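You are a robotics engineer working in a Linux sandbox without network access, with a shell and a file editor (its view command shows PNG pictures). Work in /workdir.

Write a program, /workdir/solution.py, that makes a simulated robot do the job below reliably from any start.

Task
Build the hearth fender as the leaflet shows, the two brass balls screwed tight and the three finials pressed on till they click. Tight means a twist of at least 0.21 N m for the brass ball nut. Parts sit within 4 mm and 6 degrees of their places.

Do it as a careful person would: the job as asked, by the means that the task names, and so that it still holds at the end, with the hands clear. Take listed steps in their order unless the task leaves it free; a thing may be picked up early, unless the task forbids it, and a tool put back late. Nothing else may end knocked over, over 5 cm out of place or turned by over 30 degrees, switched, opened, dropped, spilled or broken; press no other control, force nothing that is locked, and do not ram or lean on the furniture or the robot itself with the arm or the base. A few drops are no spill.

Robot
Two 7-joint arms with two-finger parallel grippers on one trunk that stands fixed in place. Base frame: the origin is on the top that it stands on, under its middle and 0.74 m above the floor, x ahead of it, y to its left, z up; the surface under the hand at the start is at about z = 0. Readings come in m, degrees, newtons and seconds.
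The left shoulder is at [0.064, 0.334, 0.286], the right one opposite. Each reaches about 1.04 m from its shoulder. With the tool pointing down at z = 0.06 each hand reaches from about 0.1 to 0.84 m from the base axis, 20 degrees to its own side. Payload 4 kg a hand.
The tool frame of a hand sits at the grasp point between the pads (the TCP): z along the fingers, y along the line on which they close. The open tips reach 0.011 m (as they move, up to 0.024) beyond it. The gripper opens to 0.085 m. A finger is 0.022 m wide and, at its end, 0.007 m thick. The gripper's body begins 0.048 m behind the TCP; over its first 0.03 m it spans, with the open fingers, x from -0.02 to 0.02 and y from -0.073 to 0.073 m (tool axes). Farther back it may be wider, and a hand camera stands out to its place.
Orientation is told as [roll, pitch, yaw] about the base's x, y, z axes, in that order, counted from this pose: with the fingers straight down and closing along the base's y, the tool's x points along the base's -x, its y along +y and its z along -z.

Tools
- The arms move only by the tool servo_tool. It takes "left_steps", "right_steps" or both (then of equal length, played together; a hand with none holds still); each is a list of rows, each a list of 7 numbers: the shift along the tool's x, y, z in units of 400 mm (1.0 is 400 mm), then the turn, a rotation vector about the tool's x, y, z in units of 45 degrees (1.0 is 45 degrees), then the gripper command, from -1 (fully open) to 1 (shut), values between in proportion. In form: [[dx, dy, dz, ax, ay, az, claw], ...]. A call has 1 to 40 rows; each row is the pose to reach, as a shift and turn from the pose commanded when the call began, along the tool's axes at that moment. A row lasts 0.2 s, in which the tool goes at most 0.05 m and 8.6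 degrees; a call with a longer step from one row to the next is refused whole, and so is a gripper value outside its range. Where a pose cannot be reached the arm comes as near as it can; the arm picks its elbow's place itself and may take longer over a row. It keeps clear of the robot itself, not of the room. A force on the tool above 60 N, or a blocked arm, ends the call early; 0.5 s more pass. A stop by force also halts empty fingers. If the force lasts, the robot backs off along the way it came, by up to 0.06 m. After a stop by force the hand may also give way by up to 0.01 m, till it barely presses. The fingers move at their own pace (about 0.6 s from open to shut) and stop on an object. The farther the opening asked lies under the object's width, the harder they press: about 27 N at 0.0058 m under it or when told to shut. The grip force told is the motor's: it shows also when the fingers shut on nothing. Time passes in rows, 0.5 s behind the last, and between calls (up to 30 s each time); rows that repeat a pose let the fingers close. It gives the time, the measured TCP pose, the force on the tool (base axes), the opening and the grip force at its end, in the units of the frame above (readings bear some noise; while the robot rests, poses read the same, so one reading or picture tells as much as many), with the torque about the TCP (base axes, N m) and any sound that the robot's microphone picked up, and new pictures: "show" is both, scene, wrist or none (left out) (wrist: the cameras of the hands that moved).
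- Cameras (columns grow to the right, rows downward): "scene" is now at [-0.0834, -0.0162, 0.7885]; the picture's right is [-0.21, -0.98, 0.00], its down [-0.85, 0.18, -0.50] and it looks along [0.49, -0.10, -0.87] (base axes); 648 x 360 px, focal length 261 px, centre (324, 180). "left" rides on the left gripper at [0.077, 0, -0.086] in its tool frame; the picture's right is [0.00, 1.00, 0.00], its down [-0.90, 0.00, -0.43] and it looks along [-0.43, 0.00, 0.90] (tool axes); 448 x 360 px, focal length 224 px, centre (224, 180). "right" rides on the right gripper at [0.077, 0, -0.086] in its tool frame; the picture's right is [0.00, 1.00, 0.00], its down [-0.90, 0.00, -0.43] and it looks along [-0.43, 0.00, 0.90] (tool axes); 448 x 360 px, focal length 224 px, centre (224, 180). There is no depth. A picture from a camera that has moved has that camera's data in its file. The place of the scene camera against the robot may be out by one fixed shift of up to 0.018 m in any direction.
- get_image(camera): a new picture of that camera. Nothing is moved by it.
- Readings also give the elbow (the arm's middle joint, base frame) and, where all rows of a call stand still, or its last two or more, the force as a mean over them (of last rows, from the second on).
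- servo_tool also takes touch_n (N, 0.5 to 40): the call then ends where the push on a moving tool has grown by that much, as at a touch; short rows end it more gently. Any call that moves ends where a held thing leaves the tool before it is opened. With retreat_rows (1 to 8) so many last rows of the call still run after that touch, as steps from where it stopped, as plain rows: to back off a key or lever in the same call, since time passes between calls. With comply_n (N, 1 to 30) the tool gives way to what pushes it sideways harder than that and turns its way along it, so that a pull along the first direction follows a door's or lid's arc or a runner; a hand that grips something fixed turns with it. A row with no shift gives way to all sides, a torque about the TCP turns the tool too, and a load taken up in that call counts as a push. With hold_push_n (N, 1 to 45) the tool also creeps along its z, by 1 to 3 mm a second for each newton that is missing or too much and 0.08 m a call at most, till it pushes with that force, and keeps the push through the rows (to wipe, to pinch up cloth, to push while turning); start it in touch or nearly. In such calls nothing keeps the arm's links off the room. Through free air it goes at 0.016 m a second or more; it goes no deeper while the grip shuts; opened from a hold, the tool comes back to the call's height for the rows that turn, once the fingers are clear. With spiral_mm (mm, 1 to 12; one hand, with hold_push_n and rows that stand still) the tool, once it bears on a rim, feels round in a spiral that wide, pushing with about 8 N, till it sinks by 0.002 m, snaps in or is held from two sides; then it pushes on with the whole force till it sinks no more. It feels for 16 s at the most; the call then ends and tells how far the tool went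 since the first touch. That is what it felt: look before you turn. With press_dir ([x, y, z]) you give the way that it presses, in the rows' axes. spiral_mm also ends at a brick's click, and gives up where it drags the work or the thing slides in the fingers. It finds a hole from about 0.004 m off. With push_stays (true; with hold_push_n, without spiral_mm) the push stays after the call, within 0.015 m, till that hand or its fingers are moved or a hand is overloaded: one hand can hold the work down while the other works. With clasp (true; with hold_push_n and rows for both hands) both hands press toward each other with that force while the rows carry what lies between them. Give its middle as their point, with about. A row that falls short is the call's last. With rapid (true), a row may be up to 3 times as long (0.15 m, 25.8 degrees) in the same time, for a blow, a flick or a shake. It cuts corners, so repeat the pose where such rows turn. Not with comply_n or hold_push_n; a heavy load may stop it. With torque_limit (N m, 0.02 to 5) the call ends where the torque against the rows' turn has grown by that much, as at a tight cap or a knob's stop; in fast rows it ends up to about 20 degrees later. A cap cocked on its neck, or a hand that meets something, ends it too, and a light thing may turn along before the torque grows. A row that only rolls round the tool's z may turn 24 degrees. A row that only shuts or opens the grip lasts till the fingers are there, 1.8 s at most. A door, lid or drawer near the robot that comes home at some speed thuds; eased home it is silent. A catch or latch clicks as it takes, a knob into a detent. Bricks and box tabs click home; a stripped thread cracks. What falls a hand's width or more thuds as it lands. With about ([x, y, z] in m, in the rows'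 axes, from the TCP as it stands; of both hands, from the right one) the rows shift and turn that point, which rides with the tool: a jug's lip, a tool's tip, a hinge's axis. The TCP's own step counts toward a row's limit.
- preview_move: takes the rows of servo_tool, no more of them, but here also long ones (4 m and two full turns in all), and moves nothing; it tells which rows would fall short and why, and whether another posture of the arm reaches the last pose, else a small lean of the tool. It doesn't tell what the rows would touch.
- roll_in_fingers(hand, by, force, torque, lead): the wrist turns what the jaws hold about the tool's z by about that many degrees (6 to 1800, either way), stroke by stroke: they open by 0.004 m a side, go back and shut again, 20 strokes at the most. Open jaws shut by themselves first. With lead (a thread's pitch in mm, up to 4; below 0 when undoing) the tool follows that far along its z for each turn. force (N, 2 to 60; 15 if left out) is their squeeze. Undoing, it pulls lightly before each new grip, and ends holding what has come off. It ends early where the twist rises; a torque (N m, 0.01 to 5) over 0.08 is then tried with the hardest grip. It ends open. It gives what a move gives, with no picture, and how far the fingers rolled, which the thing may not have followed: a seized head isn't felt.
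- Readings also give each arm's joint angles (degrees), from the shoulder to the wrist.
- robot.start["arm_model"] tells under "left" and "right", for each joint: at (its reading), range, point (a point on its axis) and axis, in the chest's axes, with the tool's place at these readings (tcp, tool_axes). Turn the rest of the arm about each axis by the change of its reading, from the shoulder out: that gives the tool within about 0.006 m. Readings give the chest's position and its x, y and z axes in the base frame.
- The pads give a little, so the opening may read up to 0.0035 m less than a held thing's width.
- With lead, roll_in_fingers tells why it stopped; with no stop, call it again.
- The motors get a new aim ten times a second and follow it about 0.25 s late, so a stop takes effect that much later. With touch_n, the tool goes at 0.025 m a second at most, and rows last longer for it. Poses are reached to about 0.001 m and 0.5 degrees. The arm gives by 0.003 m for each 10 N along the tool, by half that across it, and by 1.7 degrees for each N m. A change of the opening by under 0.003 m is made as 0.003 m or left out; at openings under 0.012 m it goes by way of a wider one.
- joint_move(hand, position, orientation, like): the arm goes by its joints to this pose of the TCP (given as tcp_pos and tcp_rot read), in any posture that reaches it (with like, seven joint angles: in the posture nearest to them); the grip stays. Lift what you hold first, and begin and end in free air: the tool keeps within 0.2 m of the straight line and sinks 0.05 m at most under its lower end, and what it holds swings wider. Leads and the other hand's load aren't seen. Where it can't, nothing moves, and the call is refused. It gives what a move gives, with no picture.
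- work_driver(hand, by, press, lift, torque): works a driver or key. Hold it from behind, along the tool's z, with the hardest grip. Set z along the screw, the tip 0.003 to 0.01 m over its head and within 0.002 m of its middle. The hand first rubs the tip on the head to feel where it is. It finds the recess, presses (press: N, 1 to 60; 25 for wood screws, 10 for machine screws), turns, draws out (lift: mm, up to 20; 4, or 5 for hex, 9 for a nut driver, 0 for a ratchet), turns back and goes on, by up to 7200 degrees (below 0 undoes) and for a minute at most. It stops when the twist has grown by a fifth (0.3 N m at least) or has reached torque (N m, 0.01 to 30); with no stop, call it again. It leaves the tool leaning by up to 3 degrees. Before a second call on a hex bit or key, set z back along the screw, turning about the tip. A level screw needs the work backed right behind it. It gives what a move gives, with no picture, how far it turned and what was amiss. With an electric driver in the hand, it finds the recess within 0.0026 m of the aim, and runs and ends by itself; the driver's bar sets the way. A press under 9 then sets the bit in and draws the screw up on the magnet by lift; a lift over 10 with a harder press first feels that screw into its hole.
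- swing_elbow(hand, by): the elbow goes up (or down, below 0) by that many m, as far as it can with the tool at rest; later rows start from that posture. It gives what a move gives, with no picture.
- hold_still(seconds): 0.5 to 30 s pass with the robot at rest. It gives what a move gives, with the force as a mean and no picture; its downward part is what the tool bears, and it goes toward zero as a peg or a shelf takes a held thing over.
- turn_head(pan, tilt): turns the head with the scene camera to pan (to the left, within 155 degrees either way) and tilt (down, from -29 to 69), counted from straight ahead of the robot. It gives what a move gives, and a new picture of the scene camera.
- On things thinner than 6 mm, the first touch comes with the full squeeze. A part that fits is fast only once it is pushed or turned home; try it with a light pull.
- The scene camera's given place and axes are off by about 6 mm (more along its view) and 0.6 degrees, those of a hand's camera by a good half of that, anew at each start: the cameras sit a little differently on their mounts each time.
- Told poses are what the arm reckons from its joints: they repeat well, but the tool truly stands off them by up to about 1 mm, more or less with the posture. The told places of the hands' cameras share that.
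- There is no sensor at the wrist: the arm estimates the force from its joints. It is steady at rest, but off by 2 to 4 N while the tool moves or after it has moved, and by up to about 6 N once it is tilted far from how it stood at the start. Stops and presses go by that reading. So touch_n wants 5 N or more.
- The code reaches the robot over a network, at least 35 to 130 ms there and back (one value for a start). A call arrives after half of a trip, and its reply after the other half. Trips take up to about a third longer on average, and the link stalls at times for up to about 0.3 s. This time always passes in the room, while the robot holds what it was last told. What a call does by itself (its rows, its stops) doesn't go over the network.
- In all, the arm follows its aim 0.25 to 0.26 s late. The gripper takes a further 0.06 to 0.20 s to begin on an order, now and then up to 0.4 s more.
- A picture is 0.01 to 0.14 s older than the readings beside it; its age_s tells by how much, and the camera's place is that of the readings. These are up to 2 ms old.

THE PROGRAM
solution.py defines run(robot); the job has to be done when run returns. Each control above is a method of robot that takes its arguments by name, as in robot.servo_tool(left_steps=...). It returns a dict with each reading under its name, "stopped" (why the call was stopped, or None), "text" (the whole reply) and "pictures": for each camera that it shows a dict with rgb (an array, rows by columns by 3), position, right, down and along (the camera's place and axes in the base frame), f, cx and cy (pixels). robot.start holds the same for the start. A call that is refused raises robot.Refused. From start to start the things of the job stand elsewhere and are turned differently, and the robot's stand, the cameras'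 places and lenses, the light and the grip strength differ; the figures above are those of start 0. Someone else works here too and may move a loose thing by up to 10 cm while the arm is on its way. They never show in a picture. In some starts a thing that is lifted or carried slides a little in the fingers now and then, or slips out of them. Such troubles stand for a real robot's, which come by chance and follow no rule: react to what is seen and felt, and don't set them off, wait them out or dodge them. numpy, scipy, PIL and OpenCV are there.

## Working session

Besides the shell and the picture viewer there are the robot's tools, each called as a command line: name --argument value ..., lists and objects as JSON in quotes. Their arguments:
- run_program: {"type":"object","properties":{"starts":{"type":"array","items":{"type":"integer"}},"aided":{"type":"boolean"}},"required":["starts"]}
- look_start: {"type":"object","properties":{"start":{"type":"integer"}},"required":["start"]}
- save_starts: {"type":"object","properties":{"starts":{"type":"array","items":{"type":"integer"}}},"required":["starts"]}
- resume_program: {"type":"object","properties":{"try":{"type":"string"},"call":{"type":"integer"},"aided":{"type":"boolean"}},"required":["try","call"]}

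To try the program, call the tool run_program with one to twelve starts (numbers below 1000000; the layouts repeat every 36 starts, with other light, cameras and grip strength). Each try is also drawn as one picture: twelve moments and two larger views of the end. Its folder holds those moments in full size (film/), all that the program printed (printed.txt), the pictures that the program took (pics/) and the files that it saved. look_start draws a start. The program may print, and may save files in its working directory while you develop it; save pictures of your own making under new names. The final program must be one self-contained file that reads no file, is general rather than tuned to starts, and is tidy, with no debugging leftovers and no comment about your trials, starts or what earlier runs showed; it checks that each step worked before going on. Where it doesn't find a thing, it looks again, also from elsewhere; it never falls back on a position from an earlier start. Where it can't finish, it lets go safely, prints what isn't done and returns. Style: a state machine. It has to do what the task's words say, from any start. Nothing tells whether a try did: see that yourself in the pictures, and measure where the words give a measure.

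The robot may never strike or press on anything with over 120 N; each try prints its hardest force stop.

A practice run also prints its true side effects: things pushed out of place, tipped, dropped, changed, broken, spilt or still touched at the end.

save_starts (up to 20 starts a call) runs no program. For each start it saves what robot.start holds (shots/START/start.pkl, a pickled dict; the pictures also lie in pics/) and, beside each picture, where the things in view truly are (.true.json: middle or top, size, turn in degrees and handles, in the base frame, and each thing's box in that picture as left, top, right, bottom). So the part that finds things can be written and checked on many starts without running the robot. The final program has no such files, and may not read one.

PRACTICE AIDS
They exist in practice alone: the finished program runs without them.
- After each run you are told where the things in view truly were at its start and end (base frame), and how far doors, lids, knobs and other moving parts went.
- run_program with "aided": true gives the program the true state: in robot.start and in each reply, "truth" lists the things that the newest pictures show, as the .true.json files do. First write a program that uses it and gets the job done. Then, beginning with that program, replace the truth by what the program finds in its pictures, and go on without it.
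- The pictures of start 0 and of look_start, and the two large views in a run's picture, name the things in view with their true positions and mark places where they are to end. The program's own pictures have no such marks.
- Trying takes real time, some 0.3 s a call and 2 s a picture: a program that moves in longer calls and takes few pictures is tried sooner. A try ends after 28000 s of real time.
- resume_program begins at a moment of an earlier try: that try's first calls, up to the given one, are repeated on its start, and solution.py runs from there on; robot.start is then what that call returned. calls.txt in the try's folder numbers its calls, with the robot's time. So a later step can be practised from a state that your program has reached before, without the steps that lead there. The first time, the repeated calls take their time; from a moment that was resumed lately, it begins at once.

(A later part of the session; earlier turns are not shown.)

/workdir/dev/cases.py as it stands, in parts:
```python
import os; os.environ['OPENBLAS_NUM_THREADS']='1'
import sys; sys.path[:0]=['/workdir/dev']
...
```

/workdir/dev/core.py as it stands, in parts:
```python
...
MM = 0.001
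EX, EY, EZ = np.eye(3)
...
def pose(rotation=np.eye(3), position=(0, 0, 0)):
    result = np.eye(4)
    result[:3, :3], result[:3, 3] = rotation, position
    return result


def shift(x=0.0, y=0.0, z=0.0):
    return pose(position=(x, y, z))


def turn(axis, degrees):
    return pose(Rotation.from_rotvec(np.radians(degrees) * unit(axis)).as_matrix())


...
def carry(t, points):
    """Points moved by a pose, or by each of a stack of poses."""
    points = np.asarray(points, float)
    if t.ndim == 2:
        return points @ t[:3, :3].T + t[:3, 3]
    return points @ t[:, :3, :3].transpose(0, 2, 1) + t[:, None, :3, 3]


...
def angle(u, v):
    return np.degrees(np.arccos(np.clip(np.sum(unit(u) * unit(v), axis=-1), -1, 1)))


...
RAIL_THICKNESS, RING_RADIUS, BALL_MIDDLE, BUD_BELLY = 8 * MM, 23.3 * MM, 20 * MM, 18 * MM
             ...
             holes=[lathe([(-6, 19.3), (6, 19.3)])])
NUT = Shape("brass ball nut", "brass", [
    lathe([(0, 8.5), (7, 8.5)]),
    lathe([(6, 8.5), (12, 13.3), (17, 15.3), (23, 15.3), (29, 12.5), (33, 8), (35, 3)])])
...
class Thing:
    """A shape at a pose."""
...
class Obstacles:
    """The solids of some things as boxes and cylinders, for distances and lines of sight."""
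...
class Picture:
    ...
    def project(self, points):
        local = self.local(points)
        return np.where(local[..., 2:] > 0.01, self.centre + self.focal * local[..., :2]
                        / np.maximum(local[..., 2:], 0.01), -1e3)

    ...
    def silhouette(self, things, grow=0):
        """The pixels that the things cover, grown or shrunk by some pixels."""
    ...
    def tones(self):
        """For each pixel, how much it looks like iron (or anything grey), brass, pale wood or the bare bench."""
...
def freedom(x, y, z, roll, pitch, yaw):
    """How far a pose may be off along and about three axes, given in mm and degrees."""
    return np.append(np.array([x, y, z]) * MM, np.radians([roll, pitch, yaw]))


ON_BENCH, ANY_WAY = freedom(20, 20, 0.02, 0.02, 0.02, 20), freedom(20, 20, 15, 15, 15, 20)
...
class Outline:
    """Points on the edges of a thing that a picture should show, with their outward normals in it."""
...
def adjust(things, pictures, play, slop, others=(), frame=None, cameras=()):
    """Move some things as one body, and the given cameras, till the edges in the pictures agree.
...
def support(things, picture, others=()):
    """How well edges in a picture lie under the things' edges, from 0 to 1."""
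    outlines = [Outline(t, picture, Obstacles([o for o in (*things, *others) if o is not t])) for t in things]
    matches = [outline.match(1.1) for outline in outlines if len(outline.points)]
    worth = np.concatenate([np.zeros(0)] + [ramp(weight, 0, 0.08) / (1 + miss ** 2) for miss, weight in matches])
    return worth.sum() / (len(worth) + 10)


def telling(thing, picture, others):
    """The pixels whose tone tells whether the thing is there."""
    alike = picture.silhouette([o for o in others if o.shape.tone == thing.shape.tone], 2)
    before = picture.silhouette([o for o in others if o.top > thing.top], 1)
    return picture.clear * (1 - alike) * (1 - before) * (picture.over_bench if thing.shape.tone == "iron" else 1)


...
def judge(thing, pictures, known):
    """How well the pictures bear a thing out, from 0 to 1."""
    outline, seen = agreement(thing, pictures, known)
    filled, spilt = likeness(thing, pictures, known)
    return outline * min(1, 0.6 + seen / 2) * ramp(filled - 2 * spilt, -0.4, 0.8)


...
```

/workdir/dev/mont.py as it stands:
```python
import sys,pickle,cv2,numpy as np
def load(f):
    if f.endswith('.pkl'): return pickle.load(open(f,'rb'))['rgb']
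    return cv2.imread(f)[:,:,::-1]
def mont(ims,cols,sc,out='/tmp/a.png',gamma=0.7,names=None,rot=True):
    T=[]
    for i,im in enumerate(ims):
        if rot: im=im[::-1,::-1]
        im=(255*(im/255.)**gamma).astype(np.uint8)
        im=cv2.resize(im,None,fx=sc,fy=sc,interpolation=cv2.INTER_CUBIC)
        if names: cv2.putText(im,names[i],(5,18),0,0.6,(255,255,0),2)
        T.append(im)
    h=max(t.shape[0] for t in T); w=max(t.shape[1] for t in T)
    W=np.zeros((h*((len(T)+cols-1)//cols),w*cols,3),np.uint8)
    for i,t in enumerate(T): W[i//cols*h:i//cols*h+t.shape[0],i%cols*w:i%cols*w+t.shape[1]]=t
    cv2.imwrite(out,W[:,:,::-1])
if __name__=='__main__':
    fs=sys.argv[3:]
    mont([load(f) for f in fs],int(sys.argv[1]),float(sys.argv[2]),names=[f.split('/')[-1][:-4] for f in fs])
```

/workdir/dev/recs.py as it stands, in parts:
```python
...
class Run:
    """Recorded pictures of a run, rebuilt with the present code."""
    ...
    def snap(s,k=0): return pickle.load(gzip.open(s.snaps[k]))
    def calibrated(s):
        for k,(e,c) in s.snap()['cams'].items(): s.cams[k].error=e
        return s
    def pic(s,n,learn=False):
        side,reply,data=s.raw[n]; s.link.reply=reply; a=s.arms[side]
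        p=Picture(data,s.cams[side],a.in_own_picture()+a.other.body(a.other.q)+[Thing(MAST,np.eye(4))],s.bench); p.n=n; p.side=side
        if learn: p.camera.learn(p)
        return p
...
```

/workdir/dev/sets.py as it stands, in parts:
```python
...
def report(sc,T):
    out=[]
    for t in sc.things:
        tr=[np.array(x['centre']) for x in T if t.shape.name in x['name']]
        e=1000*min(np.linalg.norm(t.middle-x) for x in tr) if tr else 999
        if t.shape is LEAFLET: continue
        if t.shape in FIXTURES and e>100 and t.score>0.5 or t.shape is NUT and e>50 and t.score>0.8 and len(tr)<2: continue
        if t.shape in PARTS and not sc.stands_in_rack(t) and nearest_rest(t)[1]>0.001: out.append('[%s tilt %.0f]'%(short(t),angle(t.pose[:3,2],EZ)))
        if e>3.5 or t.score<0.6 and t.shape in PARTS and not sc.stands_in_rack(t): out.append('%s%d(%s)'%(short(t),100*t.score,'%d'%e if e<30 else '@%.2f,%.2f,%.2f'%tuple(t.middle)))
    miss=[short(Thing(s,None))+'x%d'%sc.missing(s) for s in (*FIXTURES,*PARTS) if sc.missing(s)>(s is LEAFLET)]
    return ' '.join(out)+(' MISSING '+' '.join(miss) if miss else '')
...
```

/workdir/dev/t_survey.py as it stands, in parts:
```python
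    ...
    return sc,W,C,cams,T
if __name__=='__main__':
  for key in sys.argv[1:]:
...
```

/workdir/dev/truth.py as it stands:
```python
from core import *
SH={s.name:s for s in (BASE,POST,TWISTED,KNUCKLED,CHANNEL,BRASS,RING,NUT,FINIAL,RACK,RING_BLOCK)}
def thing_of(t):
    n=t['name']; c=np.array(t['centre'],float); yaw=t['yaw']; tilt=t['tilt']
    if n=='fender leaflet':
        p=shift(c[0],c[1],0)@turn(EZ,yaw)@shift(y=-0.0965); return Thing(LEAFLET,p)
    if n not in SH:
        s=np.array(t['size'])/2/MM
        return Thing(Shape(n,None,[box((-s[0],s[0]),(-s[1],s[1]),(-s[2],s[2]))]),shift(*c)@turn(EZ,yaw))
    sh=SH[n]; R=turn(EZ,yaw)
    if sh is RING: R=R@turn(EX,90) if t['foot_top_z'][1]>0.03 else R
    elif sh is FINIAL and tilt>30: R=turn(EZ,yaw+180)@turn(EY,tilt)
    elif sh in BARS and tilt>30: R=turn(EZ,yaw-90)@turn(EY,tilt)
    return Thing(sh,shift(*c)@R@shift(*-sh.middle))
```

```bash
cd /workdir && for r in 41 64 66 57; do echo "--- $r"; grep -n "move brass ball\|pre brass ball\|SETBACK.*nut\|Step 7\|roll_\|== unscrew\|^    brass ball" runs/016_start$r/log.txt | sed -E 's/brass ball nut//; s/ support.*//; s/ cost [0-9.]+//; s/(roll_ .) t[0-9]+ (\[[^]]*\]).* g ([0-9.]+) /\1 \2 g\3/; s/ +/ /g' | cut -c1-150 | awk 'NR>2' | tail -32; done
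```

```text
--- 41
916: #551 roll_ r [0.3492, -0.0546, 0.2355] g0.0439 fingers rolled: 930.0 / strokes: 6
917: #552 roll_ r [0.3472, -0.0531, 0.2338] g0.0439 fingers rolled: 720.0 / strokes: 5
918: #553 roll_ r [0.3477, -0.0542, 0.2319] g0.0439 fingers rolled: 515.0 / strokes: 5 / stopped: the twist at the wrist rose to the torque asked for
923:PRINT Step 7: a is in place
925: move [0.113, -0.142, 0.015] z[0.73, 0.59, 0.34] 0.80 left to [0.475, 0.025, 0.0] grip [-0.008, 0.0, 0.031] lean 35 open 0.055
935: pre [0.112, -0.145, 0.015] z[0.74, 0.58, 0.34] 0.80
966: move [0.471, 0.029, 0.017] z[0.0, -0.0, 1.0] 0.77 left to slot 12 grip [0.0, 0.0, 0.033] lean 0 open 0.055
972:!! SETBACK the is not where it was
973: pre [0.471, 0.029, 0.017] z[0.0, -0.0, 1.0] 0.77
994: [0.471, 0.03, 0.011] z[0.04, 0.2, 0.98] 0.76
997: move [0.471, 0.03, 0.011] z[0.04, 0.2, 0.98] 0.76 left to slot 12 grip [0.0, -0.0, 0.034] lean 12 open 0.055
1003: pre [0.471, 0.031, 0.011] z[0.06, 0.2, 0.98] 0.76
1030: #623 roll_ l [0.3489, 0.186, 0.236] g0.0 heard: thud / fingers rolled: 120.0 / strokes: 2 / stopped: the grip shut on nothing
1031: #624 roll_ l [0.3489, 0.186, 0.236] g0.0 fingers rolled: 0.0 / strokes: 0 / stopped: the jaws are shut, and hold nothing
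1032: #625 roll_ l [0.3489, 0.186, 0.236] g0.0 fingers rolled: 0.0 / strokes: 0 / stopped: the jaws are shut, and hold nothing
1033: #626 roll_ l [0.3489, 0.186, 0.236] g0.0 fingers rolled: 0.0 / strokes: 0 / stopped: the jaws are shut, and hold nothing
1034: #627 roll_ l [0.3489, 0.186, 0.236] g0.0 fingers rolled: 0.0 / strokes: 0 / stopped: the jaws are shut, and hold nothing
1035: #628 roll_ l [0.3489, 0.186, 0.236] g0.0 fingers rolled: 0.0 / strokes: 0 / stopped: the jaws are shut, and hold nothing
1036: #629 roll_ l [0.3489, 0.186, 0.236] g0.0 fingers rolled: 0.0 / strokes: 0 / stopped: the jaws are shut, and hold nothing
1037: #630 roll_ l [0.3489, 0.186, 0.236] g0.0 fingers rolled: 0.0 / strokes: 0 / stopped: the jaws are shut, and hold nothing
1039:== unscrew cpu 121 real 2523
1040: #631 roll_ l [0.3489, 0.186, 0.236] g0.0 fingers rolled: 0.0 / strokes: 0 / stopped: the jaws are shut, and hold nothing
1041: #632 roll_ l [0.3489, 0.186, 0.236] g0.0 fingers rolled: 0.0 / strokes: 0 / stopped: the jaws are shut, and hold nothing
1042: #633 roll_ l [0.3489, 0.186, 0.236] g0.0 fingers rolled: 0.0 / strokes: 0 / stopped: the jaws are shut, and hold nothing
1043: #634 roll_ l [0.3489, 0.186, 0.236] g0.0 fingers rolled: 0.0 / strokes: 0 / stopped: the jaws are shut, and hold nothing
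1044: #635 roll_ l [0.3489, 0.186, 0.236] g0.0 fingers rolled: 0.0 / strokes: 0 / stopped: the jaws are shut, and hold nothing
1047:!! SETBACK the has slipped out
1115: [0.034, 0.25, 0.015] z[0.6, 0.72, 0.34] 0.99
1158: [0.033, 0.25, 0.015] z[0.58, 0.74, 0.34] 0.99
1206: [0.032, 0.251, 0.015] z[0.54, 0.77, 0.34] 0.99
1253: [0.032, 0.25, 0.015] z[0.6, 0.72, 0.34] 0.98
1265: [0.032, 0.25, 0.015] z[0.6, 0.72, 0.34] 0.98
--- 64
1164: move [0.535, 0.229, 0.015] z[0.86, -0.37, 0.34] 0.96 left to [0.25, 0.0, 0.0] grip [-0.015, 0.003, 0.027] lean 15 open 0.055
1172: pre [0.535, 0.229, 0.015] z[0.86, -0.37, 0.34] 0.96
1205: move [0.254, -0.001, 0.018] z[0.0, 0.0, 1.0] 0.87 left to slot 12 grip [0.0, 0.0, 0.033] lean 0 open 0.055
1211:!! SETBACK the is not where it was
1212: pre [0.254, -0.001, 0.018] z[0.0, 0.0, 1.0] 0.87
1233: [0.252, -0.002, 0.017] z[0.0, -0.0, 1.0] 0.94
1236: move [0.252, -0.002, 0.017] z[0.0, -0.0, 1.0] 0.94 left to slot 12 grip [-0.0, 0.0, 0.033] lean 0 open 0.055
1243: pre [0.249, -0.003, 0.017] z[0.0, 0.0, 1.0] 0.94
1270: #837 roll_ l [0.4474, 0.2711, 0.2361] g0.0 heard: thud / fingers rolled: 40.0 / strokes: 1 / stopped: the grip shut on nothing
1271: #838 roll_ l [0.4474, 0.2711, 0.2361] g0.0 fingers rolled: 0.0 / strokes: 0 / stopped: the jaws are shut, and hold nothing
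1272: #839 roll_ l [0.4474, 0.2711, 0.2361] g0.0 fingers rolled: 0.0 / strokes: 0 / stopped: the jaws are shut, and hold nothing
1273: #840 roll_ l [0.4474, 0.2711, 0.2361] g0.0 fingers rolled: 0.0 / strokes: 0 / stopped: the jaws are shut, and hold nothing
1274: #841 roll_ l [0.4474, 0.2711, 0.2361] g0.0 fingers rolled: 0.0 / strokes: 0 / stopped: the jaws are shut, and hold nothing
1275: #842 roll_ l [0.4474, 0.2711, 0.2361] g0.0 fingers rolled: 0.0 / strokes: 0 / stopped: the jaws are shut, and hold nothing
1276: #843 roll_ l [0.4474, 0.2711, 0.2361] g0.0 fingers rolled: 0.0 / strokes: 0 / stopped: the jaws are shut, and hold nothing
1277: #844 roll_ l [0.4474, 0.2711, 0.2361] g0.0 fingers rolled: 0.0 / strokes: 0 / stopped: the jaws are shut, and hold nothing
1279:== unscrew cpu 272 real 4009
1280: #845 roll_ l [0.4474, 0.2711, 0.2361] g0.0 fingers rolled: 0.0 / strokes: 0 / stopped: the jaws are shut, and hold nothing
1281: #846 roll_ l [0.4474, 0.2711, 0.2361] g0.0 fingers rolled: 0.0 / strokes: 0 / stopped: the jaws are shut, and hold nothing
1282: #847 roll_ l [0.4474, 0.2711, 0.2361] g0.0 fingers rolled: 0.0 / strokes: 0 / stopped: the jaws are shut, and hold nothing
1283: #848 roll_ l [0.4474, 0.2711, 0.2361] g0.0 fingers rolled: 0.0 / strokes: 0 / stopped: the jaws are shut, and hold nothing
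1284: #849 roll_ l [0.4474, 0.2711, 0.2361] g0.0 fingers rolled: 0.0 / strokes: 0 / stopped: the jaws are shut, and hold nothing
1287:!! SETBACK the has slipped out
1309: [0.656, 0.259, 0.015] z[-0.94, 0.05, 0.34] 0.98
1312: move [0.656, 0.259, 0.015] z[-0.94, 0.05, 0.34] 0.98 left to [0.25, 0.0, 0.0] grip [-0.009, 0.0, 0.029] lean 25 open 0.055
1318: pre [0.658, 0.261, 0.015] z[-0.94, 0.09, 0.34] 0.98
1350: move [0.258, -0.004, 0.017] z[-0.0, -0.0, 1.0] 0.98 left to slot 12 grip [0.0, -0.0, 0.033] lean 0 open 0.055
1356: pre [0.257, -0.005, 0.017] z[-0.0, -0.0, 1.0] 0.98
1382: #910 roll_ l [0.446, 0.2733, 0.2347] g0.0464 fingers rolled: 1000.0 / strokes: 6
1383: #911 roll_ l [0.446, 0.2731, 0.232] g0.0452 fingers rolled: 720.0 / strokes: 5
1384: #912 roll_ l [0.4459, 0.2739, 0.2309] g0.0452 fingers rolled: 457.0 / strokes: 5 / stopped: the twist at the wrist rose to the torque asked for
1388:PRINT Step 7: a is in place
--- 66
611: move [0.382, -0.23, 0.017] z[-0.0, -0.0, 1.0] 1.00 right to slot 11 grip [0.0, -0.0, 0.033] lean 0 open 0.055
618: pre [0.383, -0.229, 0.017] z[0.0, -0.0, 1.0] 1.00
645: #453 roll_ r [0.3516, 0.0263, 0.2355] g0.0461 fingers rolled: 940.0 / strokes: 6
646: #454 roll_ r [0.3504, 0.0271, 0.233] g0.0451 fingers rolled: 720.0 / strokes: 5
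647: #455 roll_ r [0.3499, 0.0275, 0.2304] g0.0448 fingers rolled: 508.0 / strokes: 5 / stopped: the twist at the wrist rose to the torque asked for
652:PRINT Step 7: a is in place
654: move [0.153, -0.276, 0.017] z[0.0, 0.0, 1.0] 1.00 left to [0.425, -0.05, 0.0] grip [-0.003, -0.002, 0.033] lean 15 open 0.055
662: pre [0.154, -0.276, 0.017] z[0.0, 0.0, 1.0] 1.00
689: move [0.425, -0.05, 0.017] z[0.0, -0.0, 1.0] 0.99 left to slot 12 grip [0.0, 0.0, 0.033] lean 0 open 0.055
695: pre [0.425, -0.05, 0.017] z[-0.0, 0.0, 1.0] 0.99
723: #506 roll_ l [0.37, 0.2673, 0.2351] g0.0474 fingers rolled: 970.0 / strokes: 6
724: #507 roll_ l [0.3698, 0.2668, 0.2317] g0.0474 fingers rolled: 720.0 / strokes: 5
725: #508 roll_ l [0.3698, 0.2668, 0.2295] g0.0467 fingers rolled: 512.0 / strokes: 5 / stopped: the twist at the wrist rose to the torque asked for
729:PRINT Step 7: a is in place
--- 57
589: move [0.515, -0.379, 0.018] z[-0.0, 0.0, 1.0] 1.00 right to slot 11 grip [0.0, 0.0, 0.033] lean 0 open 0.055
597:!! SETBACK the is not where it was
598: pre [0.515, -0.379, 0.018] z[-0.0, 0.0, 1.0] 1.00
615: [0.35, -0.387, 0.017] z[0.0, 0.0, 1.0] 0.99
619: [0.419, -0.367, 0.017] z[0.0, -0.0, 1.0] 0.99
622: move [0.419, -0.367, 0.017] z[0.0, -0.0, 1.0] 0.99 right to slot 11 grip [0.0, 0.0, 0.033] lean 0 open 0.055
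628: pre [0.419, -0.367, 0.017] z[-0.0, 0.0, 1.0] 0.99
655: #446 roll_ r [0.3399, -0.0559, 0.2354] g0.0456 fingers rolled: 810.0 / strokes: 6
656: #447 roll_ r [0.3396, -0.056, 0.2329] g0.0456 fingers rolled: 720.0 / strokes: 5
657: #448 roll_ r [0.339, -0.0568, 0.2313] g0.0461 fingers rolled: 655.0 / strokes: 6 / stopped: the twist at the wrist rose to the torque asked for
661:PRINT Step 7: a is in place
663: move [0.35, -0.387, 0.017] z[0.0, 0.0, 1.0] 0.99 right to slot 12 grip [0.0, 0.0, 0.033] lean 0 open 0.055
669: pre [0.35, -0.387, 0.017] z[-0.0, -0.0, 1.0] 0.99
695: #472 roll_ r [0.3158, 0.1808, 0.2354] g0.0451 fingers rolled: 850.0 / strokes: 6
696: #473 roll_ r [0.3157, 0.1814, 0.2339] g0.0451 fingers rolled: 720.0 / strokes: 5
697: #474 roll_ r [0.3162, 0.181, 0.2328] g0.0451 fingers rolled: 605.0 / strokes: 6 / stopped: the twist at the wrist rose to the torque asked for
701:PRINT Step 7: a is in place
```

```bash
cd /workdir && sed -n '925,1030p' runs/016_start41/log.txt | grep -v "joint\|^    " | sed -E 's/ t[0-9]+//; s/ cpu.*//; s/ F \[[^]]*\]//' | cut -c1-175 | sed -n '5,90p' | grep -v "^=="
```

```text
  #564 pic left
  pre brass ball nut [0.112, -0.145, 0.015] z[0.74, 0.58, 0.34] 0.80 support 0.71 like [0.99, 0.03] moved [-1.0, -1.3, -2.6] [0.2, 0.0, -0.0]  
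  #565 servo l [0.1393, -0.1222, 0.0637] [0.1, -34.6, -141.5] g 0.0552  
  #566 servo l [0.1204, -0.1383, 0.0276] [-0.2, -35.0, -141.3] g 0.0552 {'touch_n': 10} 
  #567 servo l [0.1195, -0.1387, 0.0268] [-0.2, -35.0, -141.8] g 0.0552  
  #568 servo l [0.1196, -0.1387, 0.0267] [-0.2, -35.0, -141.9] g 0.0307  
  #569 servo l [0.1198, -0.1389, 0.0817] [-0.2, -35.0, -141.9] g 0.0307 {'touch_n': 18} 
  #574 servo l [0.4728, 0.0332, 0.0859] [-0.1, 35.1, 104.9] g 0.0307  
  put lean 35 cost 0.7
  #576 pic left
  load mid [-0.0, -0.2, -0.0] rot [0.0, -0.0, 0.0] 
  #577 servo l [0.4728, 0.032, 0.0855] [-0.1, 35.1, 104.9] g 0.0307  
  #578 servo l [0.4726, 0.0333, 0.03] [-0.1, 34.5, 104.9] g 0.0307 {'touch_n': 7} 
  #579 servo l [0.4725, 0.0333, 0.0309] [-0.1, 34.5, 104.9] g 0.0473  
  #580 servo l [0.4624, 0.0723, 0.0959] [-0.1, 34.5, 104.9] g 0.0473 {'touch_n': 15} 
  #581 pic left
  #582 servo l [0.4624, 0.0722, 0.0958] [-0.1, 34.5, 104.9] g 0.0852  
  #585 pic left
  move brass ball nut [0.471, 0.029, 0.017] z[0.0, -0.0, 1.0] 0.77 left to slot 12 cost 0.8 grip [0.0, 0.0, 0.033] lean 0 open 0.055
  #586 servo l [0.4628, 0.0036, 0.1767] [0.1, -18.5, 60.0] g 0.0552  
  #588 servo l [0.4696, 0.0291, 0.1034] [0.0, -0.3, -60.1] g 0.0552  
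  #590 pic left
!! SETBACK the brass ball nut is not where it was
  pre brass ball nut [0.471, 0.029, 0.017] z[0.0, -0.0, 1.0] 0.77 support 0.31 like [0.9, 0.06] moved [0.0, 0.0, 0.0] [0.0, 0.0, 0.0]  
PRINT Setback: the brass ball nut is not where it was
  #591 servo l [0.4697, 0.0291, 0.1034] [0.0, -0.3, -60.1] g 0.0653  
  #592 servo l [0.4701, 0.0297, 0.164] [0.0, -0.4, -60.1] g 0.0653 {'touch_n': 15} 
  #593 servo l [0.4701, 0.0298, 0.1637] [-0.4, -0.2, -60.1] g 0.0852  
  #595 pic left
  #597 pic left
  #599 pic left
  move brass ball nut [0.471, 0.03, 0.011] z[0.04, 0.2, 0.98] 0.76 left to slot 12 cost 1.1 grip [0.0, -0.0, 0.034] lean 12 open 0.055
  #600 servo l [0.4698, -0.0357, 0.2482] [0.2, -18.3, 90.0] g 0.0552  
  #602 servo l [0.4756, 0.0469, 0.096] [-0.5, 11.7, 74.6] g 0.0552  
  #604 pic left
  pre brass ball nut [0.471, 0.031, 0.011] z[0.06, 0.2, 0.98] 0.76 support 0.55 like [0.96, 0.05] moved [-0.6, -0.4, 0.1] [-0.8, 0.5, 0.0]  
  #605 servo l [0.4741, 0.0426, 0.0704] [-0.1, 11.9, 74.2] g 0.0552  
  #606 servo l [0.4724, 0.0338, 0.0279] [0.3, 12.2, 74.3] g 0.0552 {'touch_n': 10} 
  #607 servo l [0.4715, 0.0338, 0.0267] [0.5, 11.7, 74.8] g 0.0552  
  #608 servo l [0.4717, 0.0339, 0.0268] [0.5, 11.7, 74.8] g 0.0331  
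  #609 servo l [0.4714, 0.0336, 0.0818] [0.5, 11.7, 74.8] g 0.0331 {'touch_n': 18} 
  #612 servo l [0.3483, 0.1852, 0.2761] [-0.2, -0.2, 120.5] g 0.0331  
  put lean 0 cost 0.1
  #615 servo l [0.3838, 0.2206, 0.2767] [-0.2, -0.2, 120.5] g 0.0331  
  #616 pic left
  load mid [0.2, 1.6, 0.2] rot [-0.1, 0.0, -0.0] 
  #617 servo l [0.3491, 0.1851, 0.2762] [-0.2, -0.1, 120.5] g 0.0331  
  #618 pic left
  fender True 0.7 [0.6, 0.4, 0.0] [0.0, 0.0, 0.2] 
  #619 servo l [0.3489, 0.1861, 0.2757] [0.0, 0.1, 120.8] g 0.0331  
  #620 servo l [0.3489, 0.1859, 0.2503] [0.0, 0.1, 120.8] g 0.0331 {'touch_n': 8} 
  #621 servo l [0.3488, 0.1857, 0.2476] [0.0, 0.1, 120.8] g 0.0331 {'touch_n': 8} 
  #622 servo l [0.3487, 0.1851, 0.2398] [-0.3, -0.3, 120.2] g 0.0331 {'touch_n': 8} stopped in row 6 (left hand): TOUCH
  height 7.9
  #623 roll_ l [0.3489, 0.186, 0.236] [-0.5, 0.1, -179.5] g 0.0  heard: thud / fingers rolled: 120.0 / strokes: 2 / stopped: the grip shut on nothing
```

```bash
cd /workdir && cat > /tmp/w/crop.py <<'E'
"""crop.py cols size scale run:x,y,z:n1,n2 ..."""
import sys; sys.path[:0]=['/workdir/dev']
from recs import *
cols=int(sys.argv[1]); size=int(sys.argv[2]); sc=float(sys.argv[3]); ims=[]; names=[]
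for a in sys.argv[4:]:
    run,xyz,ns=a.split(':'); xyz=np.array(eval(xyz)); ns=[int(x) for x in ns.split(',')]
    R=Run('016_start'+run if len(run)<4 else run,upto=max(ns)).calibrated()
    for n in ns:
        p=R.pic(n); c=p.project(xyz); k=0.25/np.linalg.norm(xyz-p.eye); w=int(size*k)
        im=cv2.getRectSubPix(np.uint8(p.rgb),(w,w),tuple(map(float,c))); ims.append(cv2.resize(im,(int(size*sc),)*2,interpolation=cv2.INTER_CUBIC)); names.append('%s #%d'%(run,n))
mont(ims,cols,1,rot=False,names=names)
E
grep -n "pic left" runs/016_start64/log.txt | awk -F: '$1>1164 && $1<1270' | awk '{printf "%s ",$2}'; echo; grep -n "pic left" runs/016_start64/log.txt | awk -F: '$1>880 && $1<970' | awk '{printf "%s ",$2}'; grep -n "move brass ball\|pre brass ball" runs/016_start64/log.txt | head -6 | cut -c1-130
```

```text
#775 #788 #793 #798 #803 #808 #810 #812 #818 #829 #831 
#582 #584 #599 #608 #613 #616 #621 #632 #634 860:  move brass ball nut [0.376, -0.237, 0.017] z[0.0, 0.0, 1.0] 0.98 left to slot 11 cost 0.7 grip [-0.0, 0.0, 0.033] lean 0 ope
866:  pre brass ball nut [0.375, -0.238, 0.017] z[0.0, 0.0, 1.0] 0.98 support 0.5 like [0.92, 0.0] moved [1.4, -0.2, -0.0] [0.0, -
902:  move brass ball nut [0.474, -0.131, 0.015] z[0.2, 0.92, 0.34] 0.85 left to [0.25, 0.0, 0.0] cost 2.8 grip [-0.008, 0.0, 0.03
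909:  pre brass ball nut [0.475, -0.132, 0.015] z[0.21, 0.92, 0.34] 0.85 support 0.55 like [0.85, 0.0] moved [-0.1, -0.3, -0.3] [0
936:  move brass ball nut [0.243, -0.003, 0.013] z[-0.25, -0.31, 0.92] 0.72 left to slot 12 cost 1.2 grip [-0.0, 0.0, 0.033] lean 
942:  pre brass ball nut [0.242, -0.005, 0.013] z[-0.26, -0.3, 0.92] 0.72 support 0.53 like [0.91, 0.02] moved [1.6, 0.6, 0.7] [0.
```

```bash
cd /workdir && python3 /tmp/w/crop.py 7 60 3.6 41:0.112,-0.145,0.015:564 41:0.471,0.03,0.015:581,585,590,595,597,599 64:0.475,-0.132,0.015:599 64:0.243,-0.003,0.015:613,616,621 64:0.535,0.229,0.015:775 64:0.252,-0.002,0.015:793,798,803,808,810,812,818 42:0.351,-0.158,0.015:700,705,707,710,718 42:0.455,0.051,0.015:732,735,741
```

```text
(no output)
```

View /tmp/a.png

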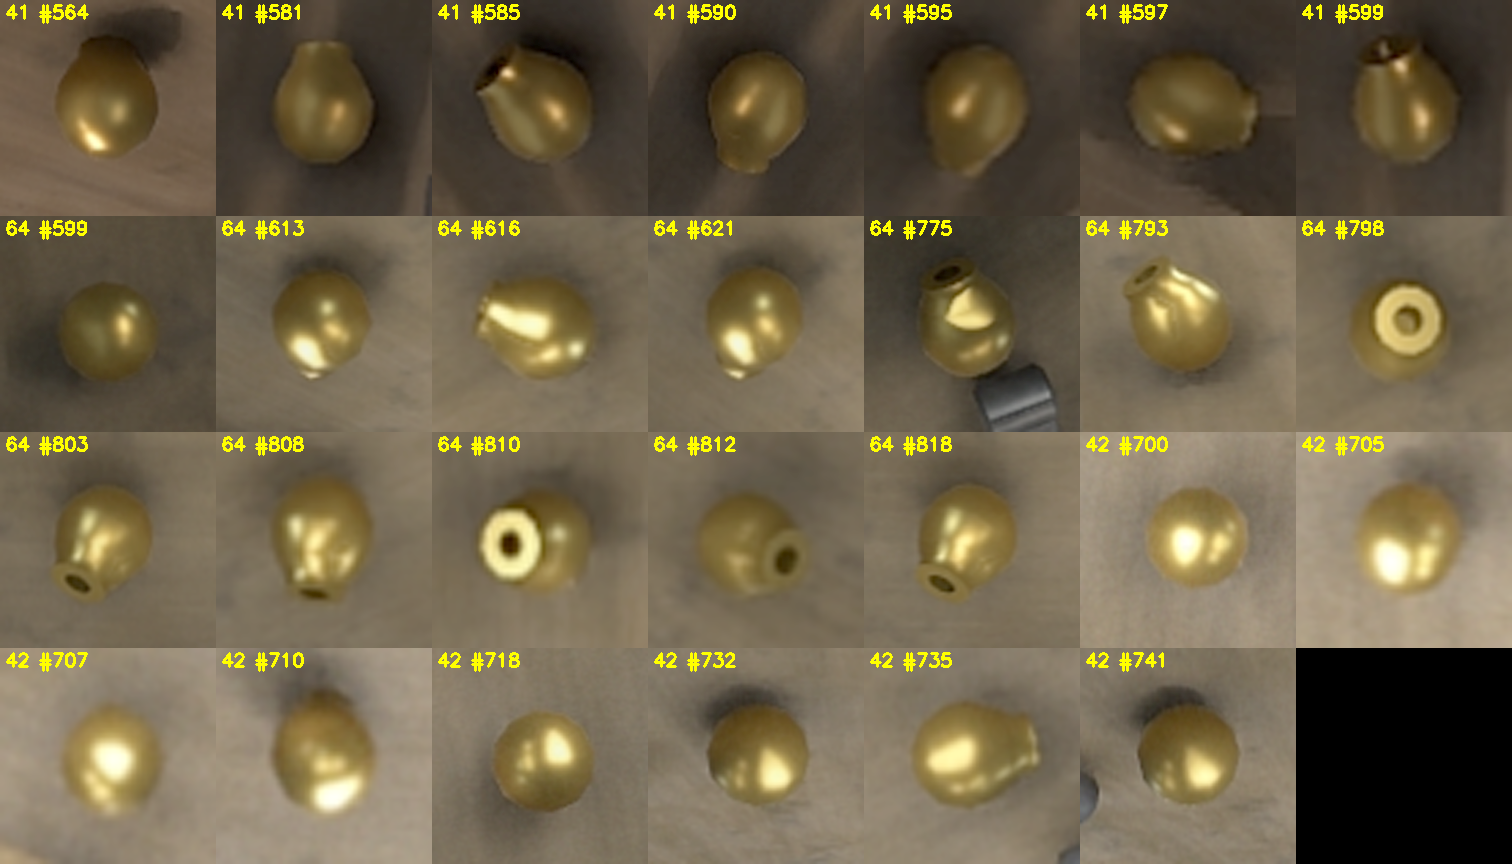

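```bash
cd /workdir && grep -n "def silhouette" -A16 src/c1_pictures.py; grep -n "^ON_BENCH\|^ANY_WAY\|^def freedom" -A2 src/*.py | head -14; cat > /tmp/w/nutdata.py <<'E'
import sys; sys.path[:0]=['/workdir/dev']
from recs import *
CASES=[('41',(0.471,0.03,0.015),(581,585)),('41',(0.471,0.03,0.015),(595,597,599)),('64',(0.243,-0.003,0.015),(613,616)),('64',(0.252,-0.002,0.015),(793,798)),('64',(0.252,-0.002,0.015),(808,810,812)),
('42',(0.351,-0.158,0.015),(705,707,710)),('42',(0.455,0.051,0.015),(732,735)),('42',(0.527,0.399,0.017),(780,783)),('42',(0.524,0.398,0.017),(805,807,810))]
out=[]
for run,xyz,ns in CASES:
    R=Run('016_start'+run,upto=max(ns)).calibrated()
    snaps=[int(s[-8:-4]) for s in R.snaps]; s=R.snap(max(j for j,s in enumerate(snaps) if s<=ns[0]))
    things=[Thing(SH[a],p) for a,p,_ in s['things'] if 'nut' not in a]
    out.append((run,np.array(xyz),[(R.raw[n][0],R.raw[n][1],R.raw[n][2],n) for n in ns],[(t.shape.name,t.pose) for t in things],s['cams']))
pickle.dump(out,open('/tmp/w/nuts.pkl','wb'))
E
python3 /tmp/w/nutdata.py; sed -n 1,60p src/c1_pictures.py
```

```text
89:    def silhouette(self, things, grow=0):
90-        """The pixels that the things cover, grown or shrunk by some pixels."""
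91-        mask = np.zeros(self.clear.shape, np.uint8)
92-        for thing in things:
93-            own = np.zeros_like(mask)
94-            for solid in thing.shape.solids:
95-                own |= painted(own, self.polygon(carry(thing.pose, solid.vertices)))
96-            for hole in thing.shape.holes:
97-                near, far = (self.polygon(carry(thing.pose, rim)) for rim in hole.faces)
98-                own &= 1 - painted(own, near) * painted(own, far)
99-            mask |= own
100-        return np.float32(grown(mask, grow))
101-
102-    @functools.cached_property
103-    def colour(self):
104-        """Brightness, and the excess of red and of green over the bench's hue."""
105-        red, green, blue = (cv2.GaussianBlur(np.float32(self.rgb), (0, 0), 0.6)
src/c2_fitting.py:3:def freedom(x, y, z, roll, pitch, yaw):
src/c2_fitting.py-4-    """How far a pose may be off along and about three axes, given in mm and degrees."""
src/c2_fitting.py-5-    return np.append(np.array([x, y, z]) * MM, np.radians([roll, pitch, yaw]))
--
src/c2_fitting.py:8:ON_BENCH, ANY_WAY = freedom(20, 20, 0.02, 0.02, 0.02, 20), freedom(20, 20, 15, 15, 15, 20)
src/c2_fitting.py-9-IN_HOLE, CAMERA_PLAY = freedom(2, 2, 0.3, 1, 1, 1), freedom(4, 4, 4, 0.5, 0.5, 0.5)
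src/c2_fitting.py-10-BLUR, SHAPE_ERROR = 0.4, 0.3 * MM      # by so many pixels and so much an outline may be off on all sides
# ----------------------------------------------------------------------------- pictures

def lookup(image, uv, outside=0.0):
    """Values of an image at (column, row) places of any shape."""
    flat = np.nan_to_num(uv.reshape(-1, 2)).astype(np.float32)
    padded = np.resize(flat, (-(-max(len(flat), 1) // 512), 512, 2))
    values = cv2.remap(image, padded, None, cv2.INTER_LINEAR, borderValue=(outside,) * 4)
    return values.reshape(-1, *image.shape[2:])[:len(flat)].reshape(uv.shape[:-1] + image.shape[2:])


def ramp(values, low, high):
    return np.clip((values - low) / (high - low), 0, 1)


def painted(like, polygon):
    mask = np.zeros_like(like)
    return mask if polygon is None else cv2.fillConvexPoly(mask, np.int32(np.round(polygon * 8)), 1, shift=3)


def grown(mask, pixels):
    kernel = cv2.getStructuringElement(cv2.MORPH_ELLIPSE, (2 * abs(pixels) + 1,) * 2)
    return (cv2.dilate if pixels > 0 else cv2.erode)(mask, kernel)


class Camera:
    """What is learnt about one camera: how it sits off its told place, and the bench's colour in it."""

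    def __init__(self):
        self.error = np.eye(4)
        self.samples = []

    def learn(self, picture):
        patch = np.stack(np.meshgrid(np.arange(0.08, 0.42, 0.008), np.arange(-0.3, 0.4, 0.008), 0), -1)
        uv = picture.project(patch.reshape(-1, 3))
        colours = lookup(cv2.blur(np.float32(picture.rgb), (3, 3)), uv[picture.shows(uv)])
        self.samples.append(np.log(colours + 1.0))

    def bench_colour(self):
        logs = np.vstack(self.samples)
        warmth = logs[:, 0] - logs[:, 2]
        counts, edges = np.histogram(warmth, np.arange(-0.4, 1.2, 0.01))
        usual = edges[ndimage.gaussian_filter1d(counts.astype(float), 3).argmax()]
        near = logs[np.abs(warmth - usual) < 0.1]
        return np.exp(np.median(near - near.mean(1, keepdims=True), 0)).astype(np.float32)


class Picture:
    """A picture with its camera's pose, and the robot's own parts masked out."""

    def __init__(self, data, camera, robot_parts, bench=None):
        self.camera, self.rgb, self.focal = camera, np.array(data["rgb"], np.uint8), data["f"]
        self.centre = np.array([data["cx"], data["cy"]]) - 0.5
        axes = np.column_stack([data["right"], data["down"], data["along"]])
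        self.told = pose(Rotation.from_matrix(axes).as_matrix(), data["position"])
        self.develop()
        self.clear = self.over_bench = np.ones(self.rgb.shape[:2], np.float32)
        self.clear = 1 - self.silhouette(robot_parts, 3)
        if bench is not None:
            self.over_bench = self.silhouette([bench.top])
        self.clear[[0, 1, -2, -1]] = self.clear[:, [0, 1, -2, -1]] = 0
```

```bash
cd /workdir && cat > /tmp/w/nut1.py <<'E'
import os; os.environ['OPENBLAS_NUM_THREADS']='1'
import sys; sys.path[:0]=['/workdir/dev']
from recs import *
import time
def load():
    Rs={}
    for run,xyz,raw,things,cams in pickle.load(open('/tmp/w/nuts.pkl','rb')):
        if run not in Rs: Rs[run]=Run('016_start'+run,upto=12).calibrated()
        R=Rs[run]
        for k,(e,c) in cams.items(): R.cams[k].error=e; R.cams[k].bench_colour=lambda c=c:c
        for s,reply,data,n in raw: R.raw[n]=(s,reply,data)
        yield run,xyz,[R.pic(x[3]) for x in raw],[Thing(SH[a],p) for a,p in things]
def crop(p,t,xyz,tone=False,size=56,sc=3):
    k=0.25/np.linalg.norm(xyz-p.eye); c=p.project(xyz); s=sc/k
    M=np.array([[s,0,size*sc/2-s*c[0]],[0,s,size*sc/2-s*c[1]]])
    im=cv2.warpAffine(np.uint8(255*p.tones['brass'])[...,None].repeat(3,2) if tone else np.uint8(255*(p.rgb/255)**0.7),M,(size*sc,)*2,flags=cv2.INTER_CUBIC)
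    o=Outline(t,p,Obstacles([]))
    for (u,v),k in zip(p.project(carry(t.pose,o.points))@M[:,:2].T+M[:,2],o.outer): cv2.circle(im,(int(u*4),int(v*4)),3,(255,0,0) if k else (0,255,0),-1,shift=2)
    return im
if __name__=='__main__':
  ims=[]
  for run,xyz,views,others in load():
    t0=time.time(); nut=Thing(NUT,shift(*xyz[:2]))
    worth=[(2*p.tones['brass']-1)*telling(nut,p,others) for p in views]
    g=lambda t:sum(np.vdot(w,p.silhouette([t])) for p,w in zip(views,worth))
    adjust([nut],views,ON_BENCH,7*MM,others); c=nut.middle*(1,1,0)+15.3*MM*EZ
    trials=[Thing(NUT,shift(*c)@turn(EZ,yaw)@turn(EY,tilt)@shift(z=-BALL_MIDDLE)) for tilt in(70,100,130,160) for yaw in range(0,360,30)]
    trials.sort(key=lambda t:-g(t)); fits=[nut]
    for t in trials[:3]:
        adjust([t],views,freedom(20,20,1,20,20,20),7*MM,others,shift(*c)); fits.append(t)
    print(run,[p.n for p in views],'%.1fs'%(time.time()-t0))
    for t in fits: print('    z',t.pose[:3,2].round(2),'tilt %.0f'%angle(t.pose[:3,2],EZ),'gain %.0f judge %.2f support %.2f'%(g(t),judge(t,views,others),np.mean([support([t],p,others) for p in views])))
    best=max(fits,key=g)
    for p in views: ims+=[crop(p,best,xyz),crop(p,best,xyz,True)]
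  mont(ims,10,1,gamma=1,rot=False)
E
python3 /tmp/w/nut1.py
```

```text
41 [581, 585] 0.1s
    z [-0. -0.  1.] tilt 0 gain 1227 judge 0.74 support 0.44
    z [-0.12  0.51 -0.85] tilt 149 gain 1391 judge 0.95 support 0.63
    z [ 0.22  0.12 -0.97] tilt 166 gain 1312 judge 0.87 support 0.61
    z [-0.16  0.55 -0.82] tilt 145 gain 1389 judge 0.94 support 0.62
41 [595, 597, 599] 0.2s
    z [0. 0. 1.] tilt 0 gain 758 judge 0.77 support 0.35
    z [-0.25  0.97  0.04] tilt 88 gain 948 judge 0.98 support 0.65
    z [-0.25  0.97 -0.05] tilt 93 gain 953 judge 0.99 support 0.66
    z [-0.22  0.94 -0.26] tilt 105 gain 956 judge 0.98 support 0.63
64 [613, 616] 0.1s
    z [-0. -0.  1.] tilt 0 gain 1015 judge 0.64 support 0.41
    z [-0.7  -0.71  0.06] tilt 87 gain 1256 judge 0.99 support 0.58
    z [-0.72 -0.69  0.06] tilt 86 gain 1258 judge 0.98 support 0.57
    z [ 0.75  0.36 -0.56] tilt 124 gain 1199 judge 0.81 support 0.53
64 [793, 798] 0.1s
    z [ 0. -0.  1.] tilt 0 gain 1145 judge 0.88 support 0.39
    z [-0.46  0.13 -0.88] tilt 152 gain 1227 judge 0.97 support 0.48
    z [-0.41  0.01 -0.91] tilt 156 gain 1235 judge 0.97 support 0.49
    z [-0.5   0.5  -0.71] tilt 135 gain 1224 judge 0.96 support 0.48
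64 [808, 810, 812] 0.2s
    z [ 0. -0.  1.] tilt 0 gain 814 judge 0.94 support 0.45
    z [-0.46  0.36 -0.81] tilt 144 gain 813 judge 0.93 support 0.60
    z [-0.43  0.36 -0.83] tilt 146 gain 818 judge 0.92 support 0.61
    z [-0.43  0.32 -0.84] tilt 147 gain 827 judge 0.92 support 0.59
42 [705, 707, 710] 0.2s
    z [-0. -0.  1.] tilt 0 gain 577 judge 0.89 support 0.50
    z [ 0.36  0.19 -0.91] tilt 156 gain 561 judge 0.91 support 0.57
    z [ 0.17  0.1  -0.98] tilt 169 gain 554 judge 0.89 support 0.58
    z [-0.27  0.1  -0.96] tilt 163 gain 554 judge 0.91 support 0.60
42 [732, 735] 0.2s
    z [-0. -0.  1.] tilt 0 gain 1066 judge 0.56 support 0.45
    z [0.41 0.84 0.35] tilt 70 gain 1420 judge 0.98 support 0.72
    z [0.51 0.63 0.59] tilt 54 gain 1428 judge 0.99 support 0.69
    z [ 0.25  0.97 -0.03] tilt 91 gain 1441 judge 0.98 support 0.74
42 [780, 783] 0.1s
    z [-0.  0.  1.] tilt 0 gain 1125 judge 0.99 support 0.73
    z [-0.15 -0.23 -0.96] tilt 164 gain 1119 judge 0.99 support 0.72
    z [-0.14 -0.21 -0.97] tilt 166 gain 1117 judge 0.99 support 0.72
    z [-0.14 -0.2  -0.97] tilt 166 gain 1123 judge 0.99 support 0.72
42 [805, 807, 810] 0.2s
    z [-0.  0.  1.] tilt 0 gain 725 judge 0.99 support 0.70
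    z [-0.03 -0.37 -0.93] tilt 158 gain 680 judge 0.91 support 0.65
    z [-0.02  0.36 -0.93] tilt 159 gain 678 judge 0.92 support 0.67
    z [-0.04  0.37 -0.93] tilt 158 gain 684 judge 0.91 support 0.66
```

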